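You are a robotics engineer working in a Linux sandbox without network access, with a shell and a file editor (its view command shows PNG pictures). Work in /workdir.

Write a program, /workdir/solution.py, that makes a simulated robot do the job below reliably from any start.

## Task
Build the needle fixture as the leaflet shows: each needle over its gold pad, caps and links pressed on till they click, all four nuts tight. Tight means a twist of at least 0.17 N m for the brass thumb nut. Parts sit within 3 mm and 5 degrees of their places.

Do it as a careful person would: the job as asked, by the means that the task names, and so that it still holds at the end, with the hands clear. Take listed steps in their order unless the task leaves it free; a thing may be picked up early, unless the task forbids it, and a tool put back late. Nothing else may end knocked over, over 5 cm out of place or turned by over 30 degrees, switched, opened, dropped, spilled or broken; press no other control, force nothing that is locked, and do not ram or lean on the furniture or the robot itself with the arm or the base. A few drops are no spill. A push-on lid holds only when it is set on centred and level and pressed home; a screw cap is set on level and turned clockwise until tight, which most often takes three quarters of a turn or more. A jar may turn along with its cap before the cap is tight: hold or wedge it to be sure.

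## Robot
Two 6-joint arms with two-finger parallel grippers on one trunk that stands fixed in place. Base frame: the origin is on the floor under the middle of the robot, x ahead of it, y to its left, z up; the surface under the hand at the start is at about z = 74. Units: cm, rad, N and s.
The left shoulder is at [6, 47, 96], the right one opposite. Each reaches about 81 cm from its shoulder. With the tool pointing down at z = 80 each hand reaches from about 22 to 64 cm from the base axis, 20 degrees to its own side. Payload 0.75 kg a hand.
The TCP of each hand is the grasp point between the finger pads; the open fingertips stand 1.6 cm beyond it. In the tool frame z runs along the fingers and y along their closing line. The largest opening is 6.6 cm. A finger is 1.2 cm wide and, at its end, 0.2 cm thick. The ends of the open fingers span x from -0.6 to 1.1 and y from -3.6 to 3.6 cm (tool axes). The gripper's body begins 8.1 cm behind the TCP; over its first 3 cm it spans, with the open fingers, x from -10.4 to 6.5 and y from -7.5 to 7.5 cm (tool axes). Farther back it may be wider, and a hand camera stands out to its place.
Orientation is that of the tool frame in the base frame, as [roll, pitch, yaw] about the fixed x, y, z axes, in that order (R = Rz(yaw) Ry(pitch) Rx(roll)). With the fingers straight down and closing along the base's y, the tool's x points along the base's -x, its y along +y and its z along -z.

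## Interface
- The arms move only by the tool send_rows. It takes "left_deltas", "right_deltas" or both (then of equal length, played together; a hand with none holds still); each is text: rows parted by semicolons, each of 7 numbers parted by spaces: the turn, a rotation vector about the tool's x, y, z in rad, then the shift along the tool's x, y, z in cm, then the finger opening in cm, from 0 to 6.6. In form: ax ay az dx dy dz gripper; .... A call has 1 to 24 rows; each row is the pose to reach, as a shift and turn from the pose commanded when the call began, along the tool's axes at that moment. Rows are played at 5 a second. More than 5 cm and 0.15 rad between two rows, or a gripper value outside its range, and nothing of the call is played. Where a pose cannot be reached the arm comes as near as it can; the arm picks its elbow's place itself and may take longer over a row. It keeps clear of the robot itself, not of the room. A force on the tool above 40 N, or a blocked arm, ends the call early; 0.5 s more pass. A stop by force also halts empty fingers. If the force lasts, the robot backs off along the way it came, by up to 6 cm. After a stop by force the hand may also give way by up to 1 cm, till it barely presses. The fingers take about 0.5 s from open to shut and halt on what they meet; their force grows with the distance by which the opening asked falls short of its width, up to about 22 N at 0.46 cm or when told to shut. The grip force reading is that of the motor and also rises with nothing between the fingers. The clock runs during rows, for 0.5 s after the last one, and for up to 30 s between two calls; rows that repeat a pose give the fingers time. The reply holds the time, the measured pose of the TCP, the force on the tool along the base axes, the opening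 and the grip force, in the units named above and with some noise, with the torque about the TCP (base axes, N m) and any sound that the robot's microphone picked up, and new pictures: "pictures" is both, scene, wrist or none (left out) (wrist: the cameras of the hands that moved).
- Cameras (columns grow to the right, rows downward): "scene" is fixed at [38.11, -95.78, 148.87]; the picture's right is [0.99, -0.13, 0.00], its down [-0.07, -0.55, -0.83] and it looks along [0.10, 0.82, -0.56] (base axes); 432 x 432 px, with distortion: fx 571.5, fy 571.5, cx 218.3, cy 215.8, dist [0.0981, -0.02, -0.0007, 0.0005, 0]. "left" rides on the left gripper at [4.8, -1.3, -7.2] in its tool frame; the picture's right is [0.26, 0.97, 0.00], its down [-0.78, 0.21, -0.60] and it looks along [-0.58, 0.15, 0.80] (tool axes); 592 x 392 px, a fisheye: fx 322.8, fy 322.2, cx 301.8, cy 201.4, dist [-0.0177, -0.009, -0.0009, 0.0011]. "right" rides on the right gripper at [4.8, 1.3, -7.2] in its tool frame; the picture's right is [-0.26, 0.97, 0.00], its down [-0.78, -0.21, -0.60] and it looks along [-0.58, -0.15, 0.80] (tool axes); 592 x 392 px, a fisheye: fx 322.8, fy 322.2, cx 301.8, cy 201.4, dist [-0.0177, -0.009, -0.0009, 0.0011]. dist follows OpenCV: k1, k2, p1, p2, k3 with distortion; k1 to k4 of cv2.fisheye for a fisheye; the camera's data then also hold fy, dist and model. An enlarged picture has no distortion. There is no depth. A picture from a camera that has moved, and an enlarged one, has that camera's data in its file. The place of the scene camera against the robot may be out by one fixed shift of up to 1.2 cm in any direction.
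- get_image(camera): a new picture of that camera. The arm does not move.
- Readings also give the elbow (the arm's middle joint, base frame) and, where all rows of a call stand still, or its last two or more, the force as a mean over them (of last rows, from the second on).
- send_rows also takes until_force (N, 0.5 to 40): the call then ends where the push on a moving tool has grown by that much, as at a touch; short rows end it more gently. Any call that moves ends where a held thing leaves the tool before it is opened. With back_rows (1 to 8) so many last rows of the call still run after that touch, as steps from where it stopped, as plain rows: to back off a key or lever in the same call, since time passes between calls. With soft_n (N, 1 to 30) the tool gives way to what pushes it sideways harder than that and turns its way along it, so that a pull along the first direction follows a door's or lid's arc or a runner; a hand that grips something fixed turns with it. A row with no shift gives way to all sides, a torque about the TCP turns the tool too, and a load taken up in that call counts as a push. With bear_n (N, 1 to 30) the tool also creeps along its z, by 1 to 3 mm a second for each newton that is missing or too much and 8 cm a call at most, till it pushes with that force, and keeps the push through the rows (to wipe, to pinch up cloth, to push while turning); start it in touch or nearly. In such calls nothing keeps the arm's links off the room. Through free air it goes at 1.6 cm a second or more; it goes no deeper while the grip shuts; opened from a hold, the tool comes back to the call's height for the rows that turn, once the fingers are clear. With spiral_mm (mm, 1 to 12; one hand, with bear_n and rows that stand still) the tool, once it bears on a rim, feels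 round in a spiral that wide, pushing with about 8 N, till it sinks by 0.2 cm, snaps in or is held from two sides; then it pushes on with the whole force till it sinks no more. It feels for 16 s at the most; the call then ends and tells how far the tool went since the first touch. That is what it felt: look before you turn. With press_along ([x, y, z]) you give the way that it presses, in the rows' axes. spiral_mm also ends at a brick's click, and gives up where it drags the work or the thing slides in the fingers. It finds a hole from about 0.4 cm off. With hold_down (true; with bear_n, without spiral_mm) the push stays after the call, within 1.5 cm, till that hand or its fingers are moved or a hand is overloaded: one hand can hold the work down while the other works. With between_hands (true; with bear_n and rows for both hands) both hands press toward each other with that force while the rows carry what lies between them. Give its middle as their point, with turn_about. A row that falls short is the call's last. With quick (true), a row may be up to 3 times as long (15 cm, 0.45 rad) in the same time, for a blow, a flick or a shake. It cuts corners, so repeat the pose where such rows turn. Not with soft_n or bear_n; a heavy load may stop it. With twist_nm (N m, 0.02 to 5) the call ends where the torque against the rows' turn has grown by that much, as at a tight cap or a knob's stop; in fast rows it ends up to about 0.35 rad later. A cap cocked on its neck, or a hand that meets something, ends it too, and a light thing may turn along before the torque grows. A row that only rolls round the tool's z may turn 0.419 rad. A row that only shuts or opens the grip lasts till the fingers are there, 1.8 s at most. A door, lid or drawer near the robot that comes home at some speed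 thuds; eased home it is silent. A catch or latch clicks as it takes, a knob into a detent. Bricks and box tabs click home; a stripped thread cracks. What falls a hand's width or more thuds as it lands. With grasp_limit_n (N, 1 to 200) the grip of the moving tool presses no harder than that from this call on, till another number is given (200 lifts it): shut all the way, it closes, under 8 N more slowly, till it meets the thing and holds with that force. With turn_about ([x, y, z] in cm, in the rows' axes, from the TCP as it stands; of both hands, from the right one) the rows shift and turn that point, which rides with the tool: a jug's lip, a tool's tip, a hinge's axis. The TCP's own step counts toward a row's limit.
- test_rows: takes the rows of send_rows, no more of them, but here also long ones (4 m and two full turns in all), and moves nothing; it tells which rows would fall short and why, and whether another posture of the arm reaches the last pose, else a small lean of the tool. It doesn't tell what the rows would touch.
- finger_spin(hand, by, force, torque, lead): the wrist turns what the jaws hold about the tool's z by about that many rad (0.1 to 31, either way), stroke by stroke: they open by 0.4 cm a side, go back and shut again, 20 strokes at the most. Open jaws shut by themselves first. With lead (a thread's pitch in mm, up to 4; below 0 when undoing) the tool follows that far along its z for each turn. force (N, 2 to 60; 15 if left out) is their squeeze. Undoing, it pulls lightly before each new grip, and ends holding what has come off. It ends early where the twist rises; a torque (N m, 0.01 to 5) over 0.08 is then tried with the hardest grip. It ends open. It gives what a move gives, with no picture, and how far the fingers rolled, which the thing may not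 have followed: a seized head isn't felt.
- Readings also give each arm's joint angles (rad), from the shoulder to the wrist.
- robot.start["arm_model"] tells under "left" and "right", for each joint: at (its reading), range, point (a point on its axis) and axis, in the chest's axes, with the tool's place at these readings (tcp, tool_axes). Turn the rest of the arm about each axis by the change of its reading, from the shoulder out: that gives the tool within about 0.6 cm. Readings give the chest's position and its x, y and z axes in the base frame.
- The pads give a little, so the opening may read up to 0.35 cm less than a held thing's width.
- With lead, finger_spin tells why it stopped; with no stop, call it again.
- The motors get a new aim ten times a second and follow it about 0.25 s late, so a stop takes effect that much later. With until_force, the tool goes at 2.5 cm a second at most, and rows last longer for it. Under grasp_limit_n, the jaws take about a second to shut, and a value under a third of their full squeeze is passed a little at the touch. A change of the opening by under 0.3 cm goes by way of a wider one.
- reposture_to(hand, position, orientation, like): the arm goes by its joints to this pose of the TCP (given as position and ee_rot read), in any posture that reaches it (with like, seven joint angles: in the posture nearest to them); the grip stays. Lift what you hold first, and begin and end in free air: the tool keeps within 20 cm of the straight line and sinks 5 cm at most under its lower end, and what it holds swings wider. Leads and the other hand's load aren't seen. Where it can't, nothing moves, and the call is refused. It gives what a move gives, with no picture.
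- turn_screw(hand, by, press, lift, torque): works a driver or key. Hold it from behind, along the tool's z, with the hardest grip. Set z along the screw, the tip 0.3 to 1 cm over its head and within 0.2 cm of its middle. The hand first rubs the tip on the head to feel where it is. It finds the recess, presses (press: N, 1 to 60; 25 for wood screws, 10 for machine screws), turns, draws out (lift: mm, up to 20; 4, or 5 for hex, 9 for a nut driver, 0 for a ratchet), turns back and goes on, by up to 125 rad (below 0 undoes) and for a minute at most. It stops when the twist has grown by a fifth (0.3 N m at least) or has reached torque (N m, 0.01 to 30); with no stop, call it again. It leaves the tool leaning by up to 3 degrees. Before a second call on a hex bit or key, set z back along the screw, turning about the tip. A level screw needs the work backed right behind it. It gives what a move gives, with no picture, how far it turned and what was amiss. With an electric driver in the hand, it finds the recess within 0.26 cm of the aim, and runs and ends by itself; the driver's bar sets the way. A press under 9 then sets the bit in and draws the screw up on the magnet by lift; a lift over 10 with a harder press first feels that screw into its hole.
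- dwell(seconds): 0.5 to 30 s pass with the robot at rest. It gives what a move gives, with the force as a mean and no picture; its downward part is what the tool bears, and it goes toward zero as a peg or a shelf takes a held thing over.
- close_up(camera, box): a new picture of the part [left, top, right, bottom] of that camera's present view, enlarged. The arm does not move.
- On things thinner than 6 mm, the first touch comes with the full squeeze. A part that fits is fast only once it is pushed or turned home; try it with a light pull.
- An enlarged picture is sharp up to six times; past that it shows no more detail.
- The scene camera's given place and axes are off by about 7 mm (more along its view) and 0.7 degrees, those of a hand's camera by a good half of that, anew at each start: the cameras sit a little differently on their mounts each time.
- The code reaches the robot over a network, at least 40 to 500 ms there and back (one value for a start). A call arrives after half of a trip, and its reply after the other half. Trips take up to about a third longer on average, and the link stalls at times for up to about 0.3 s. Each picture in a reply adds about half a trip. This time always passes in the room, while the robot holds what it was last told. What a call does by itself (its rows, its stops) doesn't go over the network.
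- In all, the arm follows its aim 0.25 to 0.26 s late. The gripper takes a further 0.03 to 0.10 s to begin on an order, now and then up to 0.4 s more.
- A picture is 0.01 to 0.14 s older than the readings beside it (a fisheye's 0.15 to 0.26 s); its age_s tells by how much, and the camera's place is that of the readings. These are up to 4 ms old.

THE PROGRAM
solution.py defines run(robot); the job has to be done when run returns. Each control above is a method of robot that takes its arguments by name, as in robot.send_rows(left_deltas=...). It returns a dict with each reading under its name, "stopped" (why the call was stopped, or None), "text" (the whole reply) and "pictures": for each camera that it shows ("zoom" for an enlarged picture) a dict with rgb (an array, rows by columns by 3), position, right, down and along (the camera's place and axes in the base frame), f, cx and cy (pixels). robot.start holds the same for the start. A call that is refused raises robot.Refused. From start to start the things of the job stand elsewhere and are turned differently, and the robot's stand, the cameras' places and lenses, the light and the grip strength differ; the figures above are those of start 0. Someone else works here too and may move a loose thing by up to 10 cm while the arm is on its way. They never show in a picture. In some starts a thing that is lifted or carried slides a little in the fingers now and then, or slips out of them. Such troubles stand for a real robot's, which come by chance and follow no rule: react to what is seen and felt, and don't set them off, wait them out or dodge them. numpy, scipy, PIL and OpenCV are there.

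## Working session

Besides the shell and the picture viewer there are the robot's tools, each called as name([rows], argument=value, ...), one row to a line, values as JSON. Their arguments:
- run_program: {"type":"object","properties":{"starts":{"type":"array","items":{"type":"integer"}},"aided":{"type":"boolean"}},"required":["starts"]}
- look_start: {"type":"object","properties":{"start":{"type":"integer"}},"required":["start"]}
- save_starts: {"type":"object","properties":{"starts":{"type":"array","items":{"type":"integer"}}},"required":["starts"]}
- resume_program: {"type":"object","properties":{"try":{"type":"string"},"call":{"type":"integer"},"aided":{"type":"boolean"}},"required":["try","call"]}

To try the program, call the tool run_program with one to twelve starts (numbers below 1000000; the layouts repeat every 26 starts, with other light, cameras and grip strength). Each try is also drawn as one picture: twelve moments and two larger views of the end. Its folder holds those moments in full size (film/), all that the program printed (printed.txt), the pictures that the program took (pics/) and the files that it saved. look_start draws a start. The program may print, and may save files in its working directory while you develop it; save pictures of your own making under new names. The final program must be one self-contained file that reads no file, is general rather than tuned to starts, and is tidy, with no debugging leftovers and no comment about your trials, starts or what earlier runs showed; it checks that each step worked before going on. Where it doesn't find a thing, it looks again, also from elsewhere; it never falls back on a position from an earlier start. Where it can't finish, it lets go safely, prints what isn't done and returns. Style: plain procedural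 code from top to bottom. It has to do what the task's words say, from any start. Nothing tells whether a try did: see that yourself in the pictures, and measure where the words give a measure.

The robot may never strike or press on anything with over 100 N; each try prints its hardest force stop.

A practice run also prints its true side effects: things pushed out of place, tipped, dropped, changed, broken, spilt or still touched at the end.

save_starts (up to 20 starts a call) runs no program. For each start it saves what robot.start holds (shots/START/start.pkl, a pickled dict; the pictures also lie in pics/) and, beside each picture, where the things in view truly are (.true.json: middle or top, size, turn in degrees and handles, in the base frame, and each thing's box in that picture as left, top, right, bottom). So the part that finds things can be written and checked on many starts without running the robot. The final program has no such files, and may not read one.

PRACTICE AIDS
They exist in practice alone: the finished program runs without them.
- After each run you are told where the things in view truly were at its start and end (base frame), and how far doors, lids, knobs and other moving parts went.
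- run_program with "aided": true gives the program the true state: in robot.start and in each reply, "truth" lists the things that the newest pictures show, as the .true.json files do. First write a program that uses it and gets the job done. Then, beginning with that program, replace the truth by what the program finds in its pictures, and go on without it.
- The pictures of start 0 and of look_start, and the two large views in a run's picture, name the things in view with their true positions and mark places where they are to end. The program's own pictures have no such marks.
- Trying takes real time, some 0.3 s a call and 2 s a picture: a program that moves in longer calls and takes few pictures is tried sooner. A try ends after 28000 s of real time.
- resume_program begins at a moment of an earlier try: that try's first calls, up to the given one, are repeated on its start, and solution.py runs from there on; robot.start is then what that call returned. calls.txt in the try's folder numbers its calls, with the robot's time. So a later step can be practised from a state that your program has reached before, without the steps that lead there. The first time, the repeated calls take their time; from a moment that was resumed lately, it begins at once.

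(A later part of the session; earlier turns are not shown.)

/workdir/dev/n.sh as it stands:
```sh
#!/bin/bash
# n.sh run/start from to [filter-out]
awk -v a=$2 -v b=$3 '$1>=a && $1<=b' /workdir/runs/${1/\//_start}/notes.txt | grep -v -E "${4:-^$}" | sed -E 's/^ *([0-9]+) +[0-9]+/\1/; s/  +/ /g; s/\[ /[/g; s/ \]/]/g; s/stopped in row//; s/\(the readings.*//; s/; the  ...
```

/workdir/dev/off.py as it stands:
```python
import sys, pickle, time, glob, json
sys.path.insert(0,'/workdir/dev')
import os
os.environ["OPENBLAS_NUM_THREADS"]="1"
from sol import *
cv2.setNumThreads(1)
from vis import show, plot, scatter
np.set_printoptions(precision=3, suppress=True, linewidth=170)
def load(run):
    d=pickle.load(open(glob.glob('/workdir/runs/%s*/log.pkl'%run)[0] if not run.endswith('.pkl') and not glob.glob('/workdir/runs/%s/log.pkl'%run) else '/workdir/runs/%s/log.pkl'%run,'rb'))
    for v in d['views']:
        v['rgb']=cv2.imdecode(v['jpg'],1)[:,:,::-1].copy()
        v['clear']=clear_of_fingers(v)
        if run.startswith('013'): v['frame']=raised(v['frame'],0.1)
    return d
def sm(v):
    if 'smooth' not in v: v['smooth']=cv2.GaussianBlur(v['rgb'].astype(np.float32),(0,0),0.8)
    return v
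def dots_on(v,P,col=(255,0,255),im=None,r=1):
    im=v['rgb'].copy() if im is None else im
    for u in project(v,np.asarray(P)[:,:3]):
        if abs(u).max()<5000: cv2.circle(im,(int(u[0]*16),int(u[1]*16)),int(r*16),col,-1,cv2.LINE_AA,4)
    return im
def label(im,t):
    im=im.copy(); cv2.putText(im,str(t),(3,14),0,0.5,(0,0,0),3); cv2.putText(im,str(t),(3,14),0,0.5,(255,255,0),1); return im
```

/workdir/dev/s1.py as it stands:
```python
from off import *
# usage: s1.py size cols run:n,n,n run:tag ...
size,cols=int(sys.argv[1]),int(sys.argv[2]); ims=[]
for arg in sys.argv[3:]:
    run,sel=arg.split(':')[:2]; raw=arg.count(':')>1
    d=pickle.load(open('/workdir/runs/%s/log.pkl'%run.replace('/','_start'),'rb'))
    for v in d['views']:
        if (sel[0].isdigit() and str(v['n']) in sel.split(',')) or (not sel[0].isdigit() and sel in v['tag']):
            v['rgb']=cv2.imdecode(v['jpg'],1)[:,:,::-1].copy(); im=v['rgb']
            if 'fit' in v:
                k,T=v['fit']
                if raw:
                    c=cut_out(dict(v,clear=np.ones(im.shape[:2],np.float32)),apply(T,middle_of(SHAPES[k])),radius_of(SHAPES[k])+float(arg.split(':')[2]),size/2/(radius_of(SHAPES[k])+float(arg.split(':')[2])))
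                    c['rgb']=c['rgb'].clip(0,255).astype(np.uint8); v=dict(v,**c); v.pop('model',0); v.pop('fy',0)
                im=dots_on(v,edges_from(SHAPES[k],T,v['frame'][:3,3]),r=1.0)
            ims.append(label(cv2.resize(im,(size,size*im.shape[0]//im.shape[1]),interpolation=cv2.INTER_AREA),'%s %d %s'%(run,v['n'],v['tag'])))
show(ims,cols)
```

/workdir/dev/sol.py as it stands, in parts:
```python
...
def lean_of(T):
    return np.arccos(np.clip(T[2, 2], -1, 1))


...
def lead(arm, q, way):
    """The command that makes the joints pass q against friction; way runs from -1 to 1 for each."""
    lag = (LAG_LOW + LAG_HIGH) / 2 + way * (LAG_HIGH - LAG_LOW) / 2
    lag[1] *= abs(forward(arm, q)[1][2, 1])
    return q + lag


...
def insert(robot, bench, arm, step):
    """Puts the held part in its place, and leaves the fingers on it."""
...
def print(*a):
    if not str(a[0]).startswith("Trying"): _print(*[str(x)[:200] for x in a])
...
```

```bash
cd /workdir; dev/n.sh 020/1 770 801 "dots|settle"; python3 - <<'EOF'
import sys; sys.path.insert(0,'dev')
from off import *
for run,a,b in (('020_start4',745,760),('020_start1',796,806)):
    d=pickle.load(open('runs/%s/log.pkl'%run,'rb'))
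    for s in d['sent']:
        if a<=s['call']<=b: print(s['call'],s['q'].round(2),((s['cmd']-s['q'])*1e3).round(0),s['tip'][:3,3].round(2),'%.1f'%np.degrees(np.pi-lean_of(s['tip'])),s['w'],s['F'].round(2))
EOF
python3 dev/s1.py 400 4 020/4:147,148:3 020/1:156,157:3
```

```text
771 stroke slow 0 q5 2.74 z -0.12 w 2.28 F [-8. -10. -0.] Mz 0.05 
772 regrip [0.02 0.04 -0.18]
774 stroke slow 0 q5 2.75 z -0.16 w 2.27 F [3. 4. -1.] Mz 0.06 
775 regrip [-0.14 -0.06 -0.5]
776 -> [-0.08 -0. -0.12]
778 stroke slow 0 q5 2.74 z -0.17 w 2.32 F [7. 10. -0.] Mz 0.09 
779 regrip [-0.12 -0.11 -0.45]
780 -> [-0.07 -0.07 -0.14]
782 stroke slow 0 q5 0.05 z -0.02 w 2.26 F [-8. -9. -1.] Mz -0.10  9 (right hand): the torque grew by the amount
783 regrip [-0.15 -0.1 -0.21]
784 -> [0.36 0.5 0.59]
786 stroke slow 1 q5 1.57 z 0.73 w 0.00 F [-1. -2. -0.] Mz -0.03  12 (right hand): the held thing left the tool
787 regrip [1.87 -0.94 1.18]
788 -> [0.04 0.17 0.77]
797 check #155 0.85 [-0.01 0.02 -0.02] [0. -0. 0.] truth 
798 regrip [0.2 0.38 3.]
799 -> [0.02 0.07 -0.04]
801 stroke slow 0 q5 -0.37 z -0.17 w 2.29 F [-6. -6. 0.] Mz -0.11  3 (right hand): the torque grew by the amount
745 [ 0.77  0.98  0.84 -0.06  1.26 -2.73] [  1. -22.  -8.   3.  -2.  -7.] [47.44 -6.99 78.86] 0.2 3.26 [ 2.5   2.2  -1.   -0.11  0.15 -0.02]
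746 [ 0.77  0.98  0.84 -0.06  1.26 -2.74] [  1. -22.  -9.   1.  -1.   4.] [47.42 -6.96 78.87] 0.1 2.3 [ 4.1   4.2   0.1  -0.26  0.15  0.03]
747 [ 0.77  0.98  0.84 -0.05  1.26  2.74] [  1. -23. -10.   0.   0.  10.] [47.33 -6.77 78.79] 0.3 2.3 [-5.   -6.1  -0.3  -0.08 -0.13  0.05]
748 [ 0.77  0.98  0.85 -0.05  1.25 -2.74] [  1. -23. -12.  -1.   4.  -3.] [47.37 -6.92 78.69] 0.1 3.31 [ 5.    5.2  -0.5  -0.06  0.15 -0.01]
749 [ 0.77  0.98  0.84 -0.06  1.26 -2.73] [  0. -24. -10.   1.   0.  -2.] [47.36 -6.97 78.71] 0.2 2.25 [-11.1  -11.9    0.8    0.3   -0.19  -0.01]
750 [ 0.77  0.98  0.85 -0.06  1.26 -0.6 ] [   -0.   -24.   -10.     4.     2. -2932.] [46.98 -7.19 78.69] 0.6 2.25 [ 3.7   2.4   1.4  -0.16  0.15 -0.22]
751 [ 0.77  0.98  0.84 -0.06  1.26  0.62] [-0. -1. 11.  2. -6. 30.] [46.99 -6.8  78.95] 1.0 3.36 [ 5.5   4.8   0.4  -0.12  0.24 -0.02]
752 [ 0.77  0.98  0.83 -0.05  1.28  0.59] [  2. -10. -19.   3.   6.  25.] [46.95 -6.92 79.23] 0.5 2.29 [-12.8  -11.4   -8.7    0.19  -0.34   0.08]
753 [ 0.77  0.98  0.81 -0.05  1.28  2.73] [  1. -12.  -5.  -0.  -2.  44.] [47.51 -6.55 79.57] 0.1 2.24 [-2.8  -2.6  -7.1  -0.03 -0.01  0.2 ]
754 [ 0.77  0.98  0.81 -0.05  1.28 -2.73] [ -0. -11.   4.  -1.  -3.  27.] [47.72 -6.52 79.89] 0.8 3.34 [10.6  10.5  -1.   -0.2   0.22  0.  ]
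755 [ 0.77  0.97  0.83 -0.05  1.26 -2.75] [  3. -14.   3.  -3.  -5.  27.] [47.71 -6.63 79.9 ] 1.1 3.34 [-3.2  -2.8  -3.    0.22 -0.14 -0.02]
756 [ 0.77  0.97  0.83 -0.06  1.26 -2.75] [ 5. -9.  1.  1. -5. 24.] [47.86 -6.85 79.9 ] 1.0 2.25 [ 3.1   2.6  -0.3  -0.09  0.19 -0.01]
757 [ 0.75  0.97  0.83 -0.06  1.26 -2.53] [  20.   -8.    7.   10.   -4. -983.] [48.75 -7.54 80.15] 1.6 0.0 [-5.2  -8.7  -0.5   0.18 -0.29  0.03]
758 [ 0.76  0.97  0.84 -0.06  1.29  0.61] [ -5.   1. -12.   1. -28.  38.] [47.32 -7.82 79.86] 0.8 2.99 [-8.5  -9.6   8.6  -0.04  0.01  0.27]
759 [ 0.76  0.97  0.84 -0.05  1.29  0.6 ] [ 17.  12. -28.   9. -12.  17.] [47.33 -7.76 79.83] 0.4 2.98 [ 1.5  -4.5   7.8  -0.23  0.09  0.16]
760 [ 0.79  0.97  0.83 -0.04  1.28  0.61] [-17.   4. -18.  -6.   6.   8.] [46.28 -5.85 80.09] 1.4 0.04 [ 7.8   8.1   0.4  -0.24  0.13 -0.01]
798 [ 0.87  0.92  0.84  0.06  1.38 -0.45] [ -0. -20.   7.   2.  -8.  -3.] [42.37 -3.77 81.9 ] 0.2 3.57 [ 0.9   1.2   1.   -0.13  0.17  0.01]
799 [ 0.87  0.94  0.91  0.05  1.29 -0.45] [ -2. -20.   6.   2. -10.   1.] [42.18 -4.08 78.86] 0.2 3.57 [ 2.4   3.    1.1   0.03  0.07 -0.02]
800 [ 0.87  0.94  0.92  0.05  1.29 -0.46] [ -1. -27.  -0.   1.  -5.   4.] [42.16 -4.11 78.82] 0.2 2.32 [ 1.7   3.6  -0.3   0.03 -0.27 -0.01]
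801 [ 0.87  0.93  0.93  0.05  1.28 -0.37] [  -1.  -24.   -9.    3.   -0. 3125.] [42.08 -4.17 78.73] 0.2 2.29 [-5.8  -6.5   0.1   0.27 -0.04 -0.11]
802 [0.87 0.93 0.93 0.06 1.29 0.63] [ 0.  0.  0. -4. -0. 25.] [41.85 -3.89 78.75] 0.3 3.24 [-5.4  -6.6  -0.5   0.09 -0.2   0.04]
803 [0.87 0.93 0.92 0.06 1.29 0.62] [ -2. -26.  -3.  -2.  -4.   7.] [41.83 -3.85 78.75] 0.3 2.26 [-1.2  -2.8  -5.    0.19 -0.07 -0.12]
804 [0.88 0.92 0.92 0.07 1.27 2.67] [-11. -17.  -0.  -9.  14.  89.] [42.14 -2.58 79.38] 1.6 0.01 [-2.5  -3.4  -0.1   0.17 -0.04 -0.03]
805 [ 0.9   0.92  0.92  0.07  1.29 -2.72] [-13.   2.  -2.  -5. -25. -34.] [41.31 -2.66 79.42] 1.1 3.44 [-2.8  -0.5   8.5  -0.42  0.   -0.36]
806 [ 0.9   0.92  0.93  0.07  1.29 -2.72] [-24.  -6.  -2. -16. -14.  -9.] [41.3  -2.76 79.41] 0.8 3.3 [-12.3  -10.6   -1.8    0.28   0.06  -0.17]
```

View /workdir/pics/m.png

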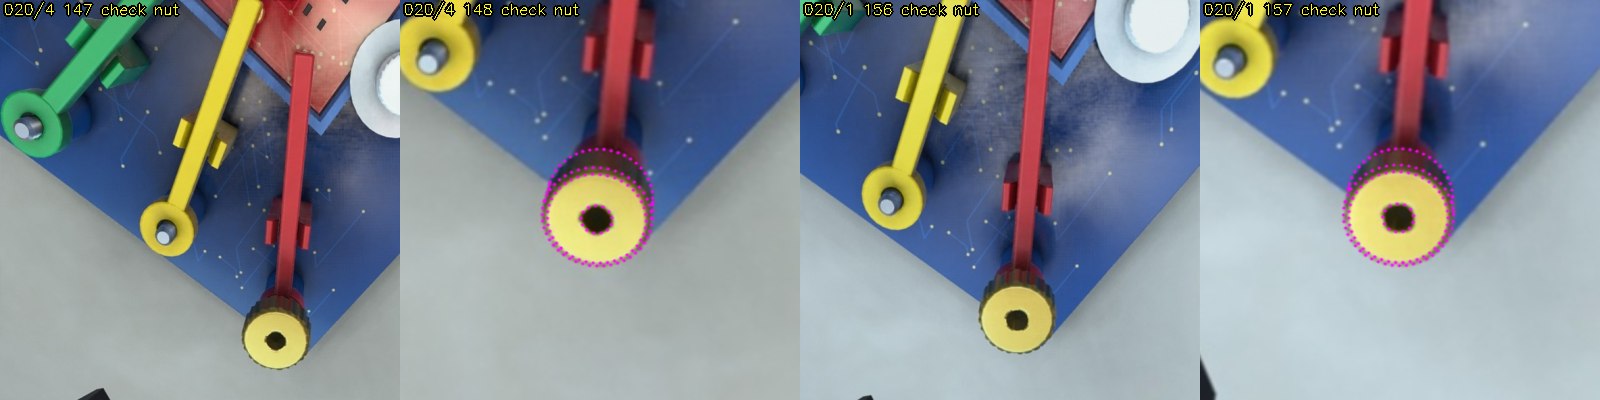

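```bash
cd /workdir; cat > dev/c1.py <<'EOF'
from off import *
run,side,a,b=sys.argv[1],sys.argv[2],int(sys.argv[3]),int(sys.argv[4])
d=pickle.load(open('/workdir/runs/%s/log.pkl'%run.replace('/','_start'),'rb'))
calls=open('/workdir/runs/%s/calls.txt'%run.replace('/','_start')).read().split('\n')
S={s['call']:s for s in d['sent']}
arm=[x for x in d['bench']['arms'] if x['side']==side][0]
for c in range(a,b+1):
    if c in S:
        s=S[c]
        if s['side']==side: print(c,((s['cmd']-s['q'])*1e3).round(0),'mid',((lead(arm,s['q'],0)-s['q'])*1e3)[1].round(0),s['tip'][:3,3].round(2),'q5 %.2f'%s['q'][5],s['w'],s['F'].round(2),(s['stopped'] or '')[30:55])
    else: print(c,[l for l in calls if l.split(' ')[0].strip(':.')==str(c)][:1][0][:60])
EOF
head -c 600 runs/020_start0/calls.txt; python3 dev/c1.py 020/0 right 744 765;  python3 dev/c1.py 020/1 right 780 800
```

```text
1 5.5 s reposture_to
2 7.2 s reposture_to
3 10.5 s send_rows
4 10.6 s get_image
5 11.1 s close_up
6 15.1 s send_rows
7 15.3 s close_up
8 20.2 s send_rows
9 20.3 s close_up
10 25.5 s send_rows
11 25.6 s close_up
12 28.9 s send_rows
13 29.0 s close_up
14 32.3 s send_rows
15 32.5 s close_up
16 35.7 s send_rows
17 35.8 s close_up
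18 38.9 s send_rows
19 39.0 s close_up
20 43.8 s send_rows
21 47.7 s send_rows
22 47.8 s close_up
23 52.8 s send_rows
24 52.9 s close_up
25 57.9 s send_rows
26 58.0 s close_up
27 62.4 s send_rows
28 62.6 s close_up
29 66.0 s send_rows
30 66.1 s close_up
31 69.4 s send_row744 [  0. -21.  -4.   2.  -2.  -2.] mid -20.0 [ 48.35 -13.26  79.02] q5 -2.73 2.28 [-3.5  -3.2   0.    0.16 -0.14 -0.05] 
745 [ -1. -22.  -6.  -0.   3.   4.] mid -20.0 [ 48.12 -12.97  78.92] q5 2.74 2.26 [ 3.4   2.   -0.8  -0.01  0.26  0.02] 
746 [ -0. -22.  -5.   2.   3.  -2.] mid -20.0 [ 48.39 -13.19  78.97] q5 -2.74 3.27 [-0.5   0.1  -0.7   0.01 -0.14  0.04] 
747 [  0. -22.  -4.   4.   2.  -2.] mid -20.0 [ 48.42 -13.24  78.99] q5 -2.74 2.28 [ 5.4   4.7  -0.7  -0.2   0.14  0.  ] 
748 [    3.   -21.    -7.     5.   -11. -2379.] mid -20.0 [ 48.09 -13.99  78.95] q5 -1.16 2.27 [-4.6  -3.4   0.1  -0.05 -0.02 -0.16]  the torque grew by the a
749 [ 0.  0. -1. -1.  5. 27.] mid -20.0 [ 47.73 -13.68  78.94] q5 0.62 3.35 [ 3.3   2.3  -0.1  -0.04  0.11  0.02] 
750 [ -4. -13. -13.  -2.  10.  22.] mid -20.0 [ 47.62 -13.05  78.98] q5 0.60 3.35 [ 1.8   2.   -4.   -0.07 -0.02  0.05] 
751 [  1. -18. -10.  -2.   4.  22.] mid -20.0 [ 47.73 -13.4   79.  ] q5 0.60 2.31 [ 1.3   2.2  -3.2   0.03  0.16 -0.05] 
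752 [   2.  -18.   -6.   -1.   -2. 1739.] mid -20.0 [ 47.77 -13.31  79.11] q5 1.03 2.29 [ 0.   -0.4  -0.1  -0.01 -0.07 -0.11]  the torque grew by the a
753 [-0. -0.  0.  0. -0. 15.] mid -20.0 [ 47.77 -13.3   79.11] q5 1.02 3.57 [ 0.9   0.6   0.5  -0.01  0.07  0.03] 
754 [  0. -17.  -0.  -3.   4.  17.] mid -21.0 [ 48.14 -12.94  82.97] q5 1.00 3.57 [ 8.    6.6  -3.1   0.07 -0.05 -0.02] 
755 [  0.  -9. -16.  -0.   8.  17.] mid -21.0 [ 48.31 -12.81  84.89] q5 0.98 3.57 [ 0.3  -0.2  -3.9   0.1  -0.1  -0.05] 
756 756 1543.2 s reposture_to
757 [ -1. -28.  -8.   3.   1.  -4.] mid -20.0 [ 46.29 -12.98  87.57] q5 -0.02 6.6 [ 6.1   3.8  -0.9  -0.02  0.05 -0.03] 
758 758 1546.7 s close_up
759 [-6. -0. -7. -2. -2. -7.] mid -12.0 [ 32.65 -30.32  82.5 ] q5 1.43 6.6 [-2.9  -0.9   2.4   0.12 -0.11 -0.06] 
760 760 1552.3 s close_up
761 [-4. -2. -5. -1. -4. -3.] mid -12.0 [ 32.82 -30.53  80.47] q5 1.42 6.6 [-1.5  -1.3   1.9   0.   -0.07  0.03] 
762 [-4. -0. -7. -1. -3. -3.] mid -12.0 [ 32.83 -30.5   76.31] q5 1.41 3.98 [-2.7  -1.2   2.2   0.1  -0.15 -0.03] 
763 [-0. -4. -3. -3. -7.  8.] mid -12.0 [ 32.91 -30.68  74.45] q5 1.40 3.98 [-3.8  -1.7   2.4   0.02 -0.1   0.03] 
764 [ 2. -4. -2. -9. -7. 13.] mid -12.0 [ 32.92 -30.68  74.45] q5 1.40 2.26 [-0.3  -0.1   1.5  -0.07  0.05  0.06] 
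765 [ -1. -18.  -8.   3.   6.  -6.] mid -12.0 [ 33.09 -30.61  76.94] q5 1.41 2.26 [-0.3  -0.3  -3.8   0.11 -0.15 -0.04] 
780 [ -0. -25. -15.   0.   3.   0.] mid -22.0 [44.15 -2.56 78.69] q5 -2.73 3.33 [-0.3   0.2  -1.1   0.01  0.   -0.04] 
781 [ -1. -22. -13.  -1.   3.   1.] mid -22.0 [44.13 -2.47 78.7 ] q5 -2.73 2.27 [ 9.8  11.7   1.2  -0.28  0.09  0.02] 
782 [  -2.  -23.   -8.    2.  -14. 2704.] mid -22.0 [43.47 -3.01 78.8 ] q5 0.05 2.26 [-8.2  -8.7  -0.9   0.09  0.07 -0.1 ]  the torque grew by the a
783 [-0. -1. -4.  1. 11. 18.] mid -22.0 [43.48 -2.77 78.61] q5 0.63 3.25 [ 2.9   2.9  -0.8   0.03  0.11 -0.04] 
784 [ -1. -22.   2.  -3.   9.  17.] mid -22.0 [43.99 -2.17 79.42] q5 0.61 3.25 [13.9  16.4  -3.   -0.24  0.07  0.  ] 
785 [  5. -13.  -6.  -0.  13.  19.] mid -22.0 [44.16 -2.46 79.41] q5 0.61 2.3 [12.9  15.1   0.1  -0.09  0.19  0.02] 
786 [  30.  -13.   -2.   11.    4. 1195.] mid -22.0 [45.5  -3.39 79.55] q5 1.57 0.0 [-1.3  -2.1  -0.5   0.11 -0.09 -0.03] : the held thing left the
787 [ 1.  4.  7. -1. -7.  5.] mid -22.0 [46.08 -3.43 80.  ] q5 -2.75 3.31 [-0.5  -1.    2.9  -0.2   0.09  0.  ] 
788 [ -0.   1. -10.   2.   2.   7.] mid -22.0 [44.25 -2.33 79.59] q5 -2.73 3.31 [-3.1  -5.5  -0.2   0.    0.12  0.02] 
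789 [ -2.  -7. -13.   0.   5.   6.] mid -22.0 [44.28 -2.22 79.61] q5 -2.73 0.0 [ 6.8   6.2  -2.2  -0.15  0.06  0.01] 
790 [ -2.  -7. -11.   1.   7.   4.] mid -22.0 [44.35 -2.16 79.65] q5 -2.73 3.56 [10.4  12.   -2.4  -0.25  0.08  0.01] 
791 [  0.  -9. -23.  -1.  14.   2.] mid -22.0 [44.48 -1.99 83.57] q5 -2.73 3.56 [13.8  16.3  -1.   -0.1   0.21  0.02] 
792 [ -0.  -9. -22.   0.  14.   4.] mid -22.0 [44.62 -1.79 84.92] q5 -2.73 3.56 [14.1  16.   -0.6  -0.1   0.18 -0.05] 
793 793 1603.8 s reposture_to
794 [  2. -41.   2.  -0.  -4.   4.] mid -22.0 [42.24 -3.68 88.33] q5 -0.11 6.57 [11.1  11.8  -0.8  -0.07  0.14  0.  ] 
795 [  1. -27.  -6.   2.   2.  -2.] mid -21.0 [42.14 -3.82 88.25] q5 0.01 6.57 [ 4.    6.5  -0.7  -0.08  0.17  0.03] 
796 796 1610.9 s close_up
797 797 1611.2 s close_up
798 [ -0. -20.   7.   2.  -8.  -3.] mid -22.0 [42.37 -3.77 81.9 ] q5 -0.45 3.57 [ 0.9   1.2   1.   -0.13  0.17  0.01] 
799 [ -2. -20.   6.   2. -10.   1.] mid -21.0 [42.18 -4.08 78.86] q5 -0.45 3.57 [ 2.4   3.    1.1   0.03  0.07 -0.02] 
800 [ -1. -27.  -0.   1.  -5.   4.] mid -21.0 [42.16 -4.11 78.82] q5 -0.46 2.32 [ 1.7   3.6  -0.3   0.03 -0.27 -0.01] 
```

```bash
cd /workdir; wc -l src/*; ls dev runs | head -80
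```

```text
    59 src/00_head.py
    39 src/03_parts.py
    41 src/04_steps.py
    19 src/05_dots.py
    86 src/10_geom.py
   191 src/20_arm.py
   138 src/30_camera.py
   165 src/40_calibrate.py
   145 src/45_start.py
   322 src/50_shapes.py
    88 src/55_map.py
   151 src/57_stock.py
   193 src/60_plan.py
   170 src/70_carry.py
   241 src/75_fit.py
   108 src/80_drag.py
    86 src/90_run.py
  2242 total
dev:
a1.py
a10.py
a11.py
a12.py
a13.py
a14.py
a2.py
a3.py
a4.py
a5.py
a6.py
a7.py
a8.py
a9.py
ba1.pkl
ba2.pkl
build.sh
c1.py
common.py
dims.py
dry.py
dry2.py
e1.py
e10.py
e11.py
e12.py
e13.py
e14.py
e2.py
e3.py
e4.py
e5.py
e6.py
e7.py
e8.py
e9.py
ed.py
g1.py
g2.py
h1.py
h2.py
h3.py
hook.py
kin.pkl
lay.py
lib0.py
m1.py
mock.py
n.sh
off.py
p1.py
p2.py
p3.py
s1.py
s2.py
s3.py
sol.py
t1.py
t2.py
t3.py
t4.py
t5.py
t6.py
t7.py
t8.py
t9.py
vis.py
x1.py
x2.py

runs:
002_start0
003_start0
004_start0
005_start0
006_start17
007_start17
008_start12
008_start17
```

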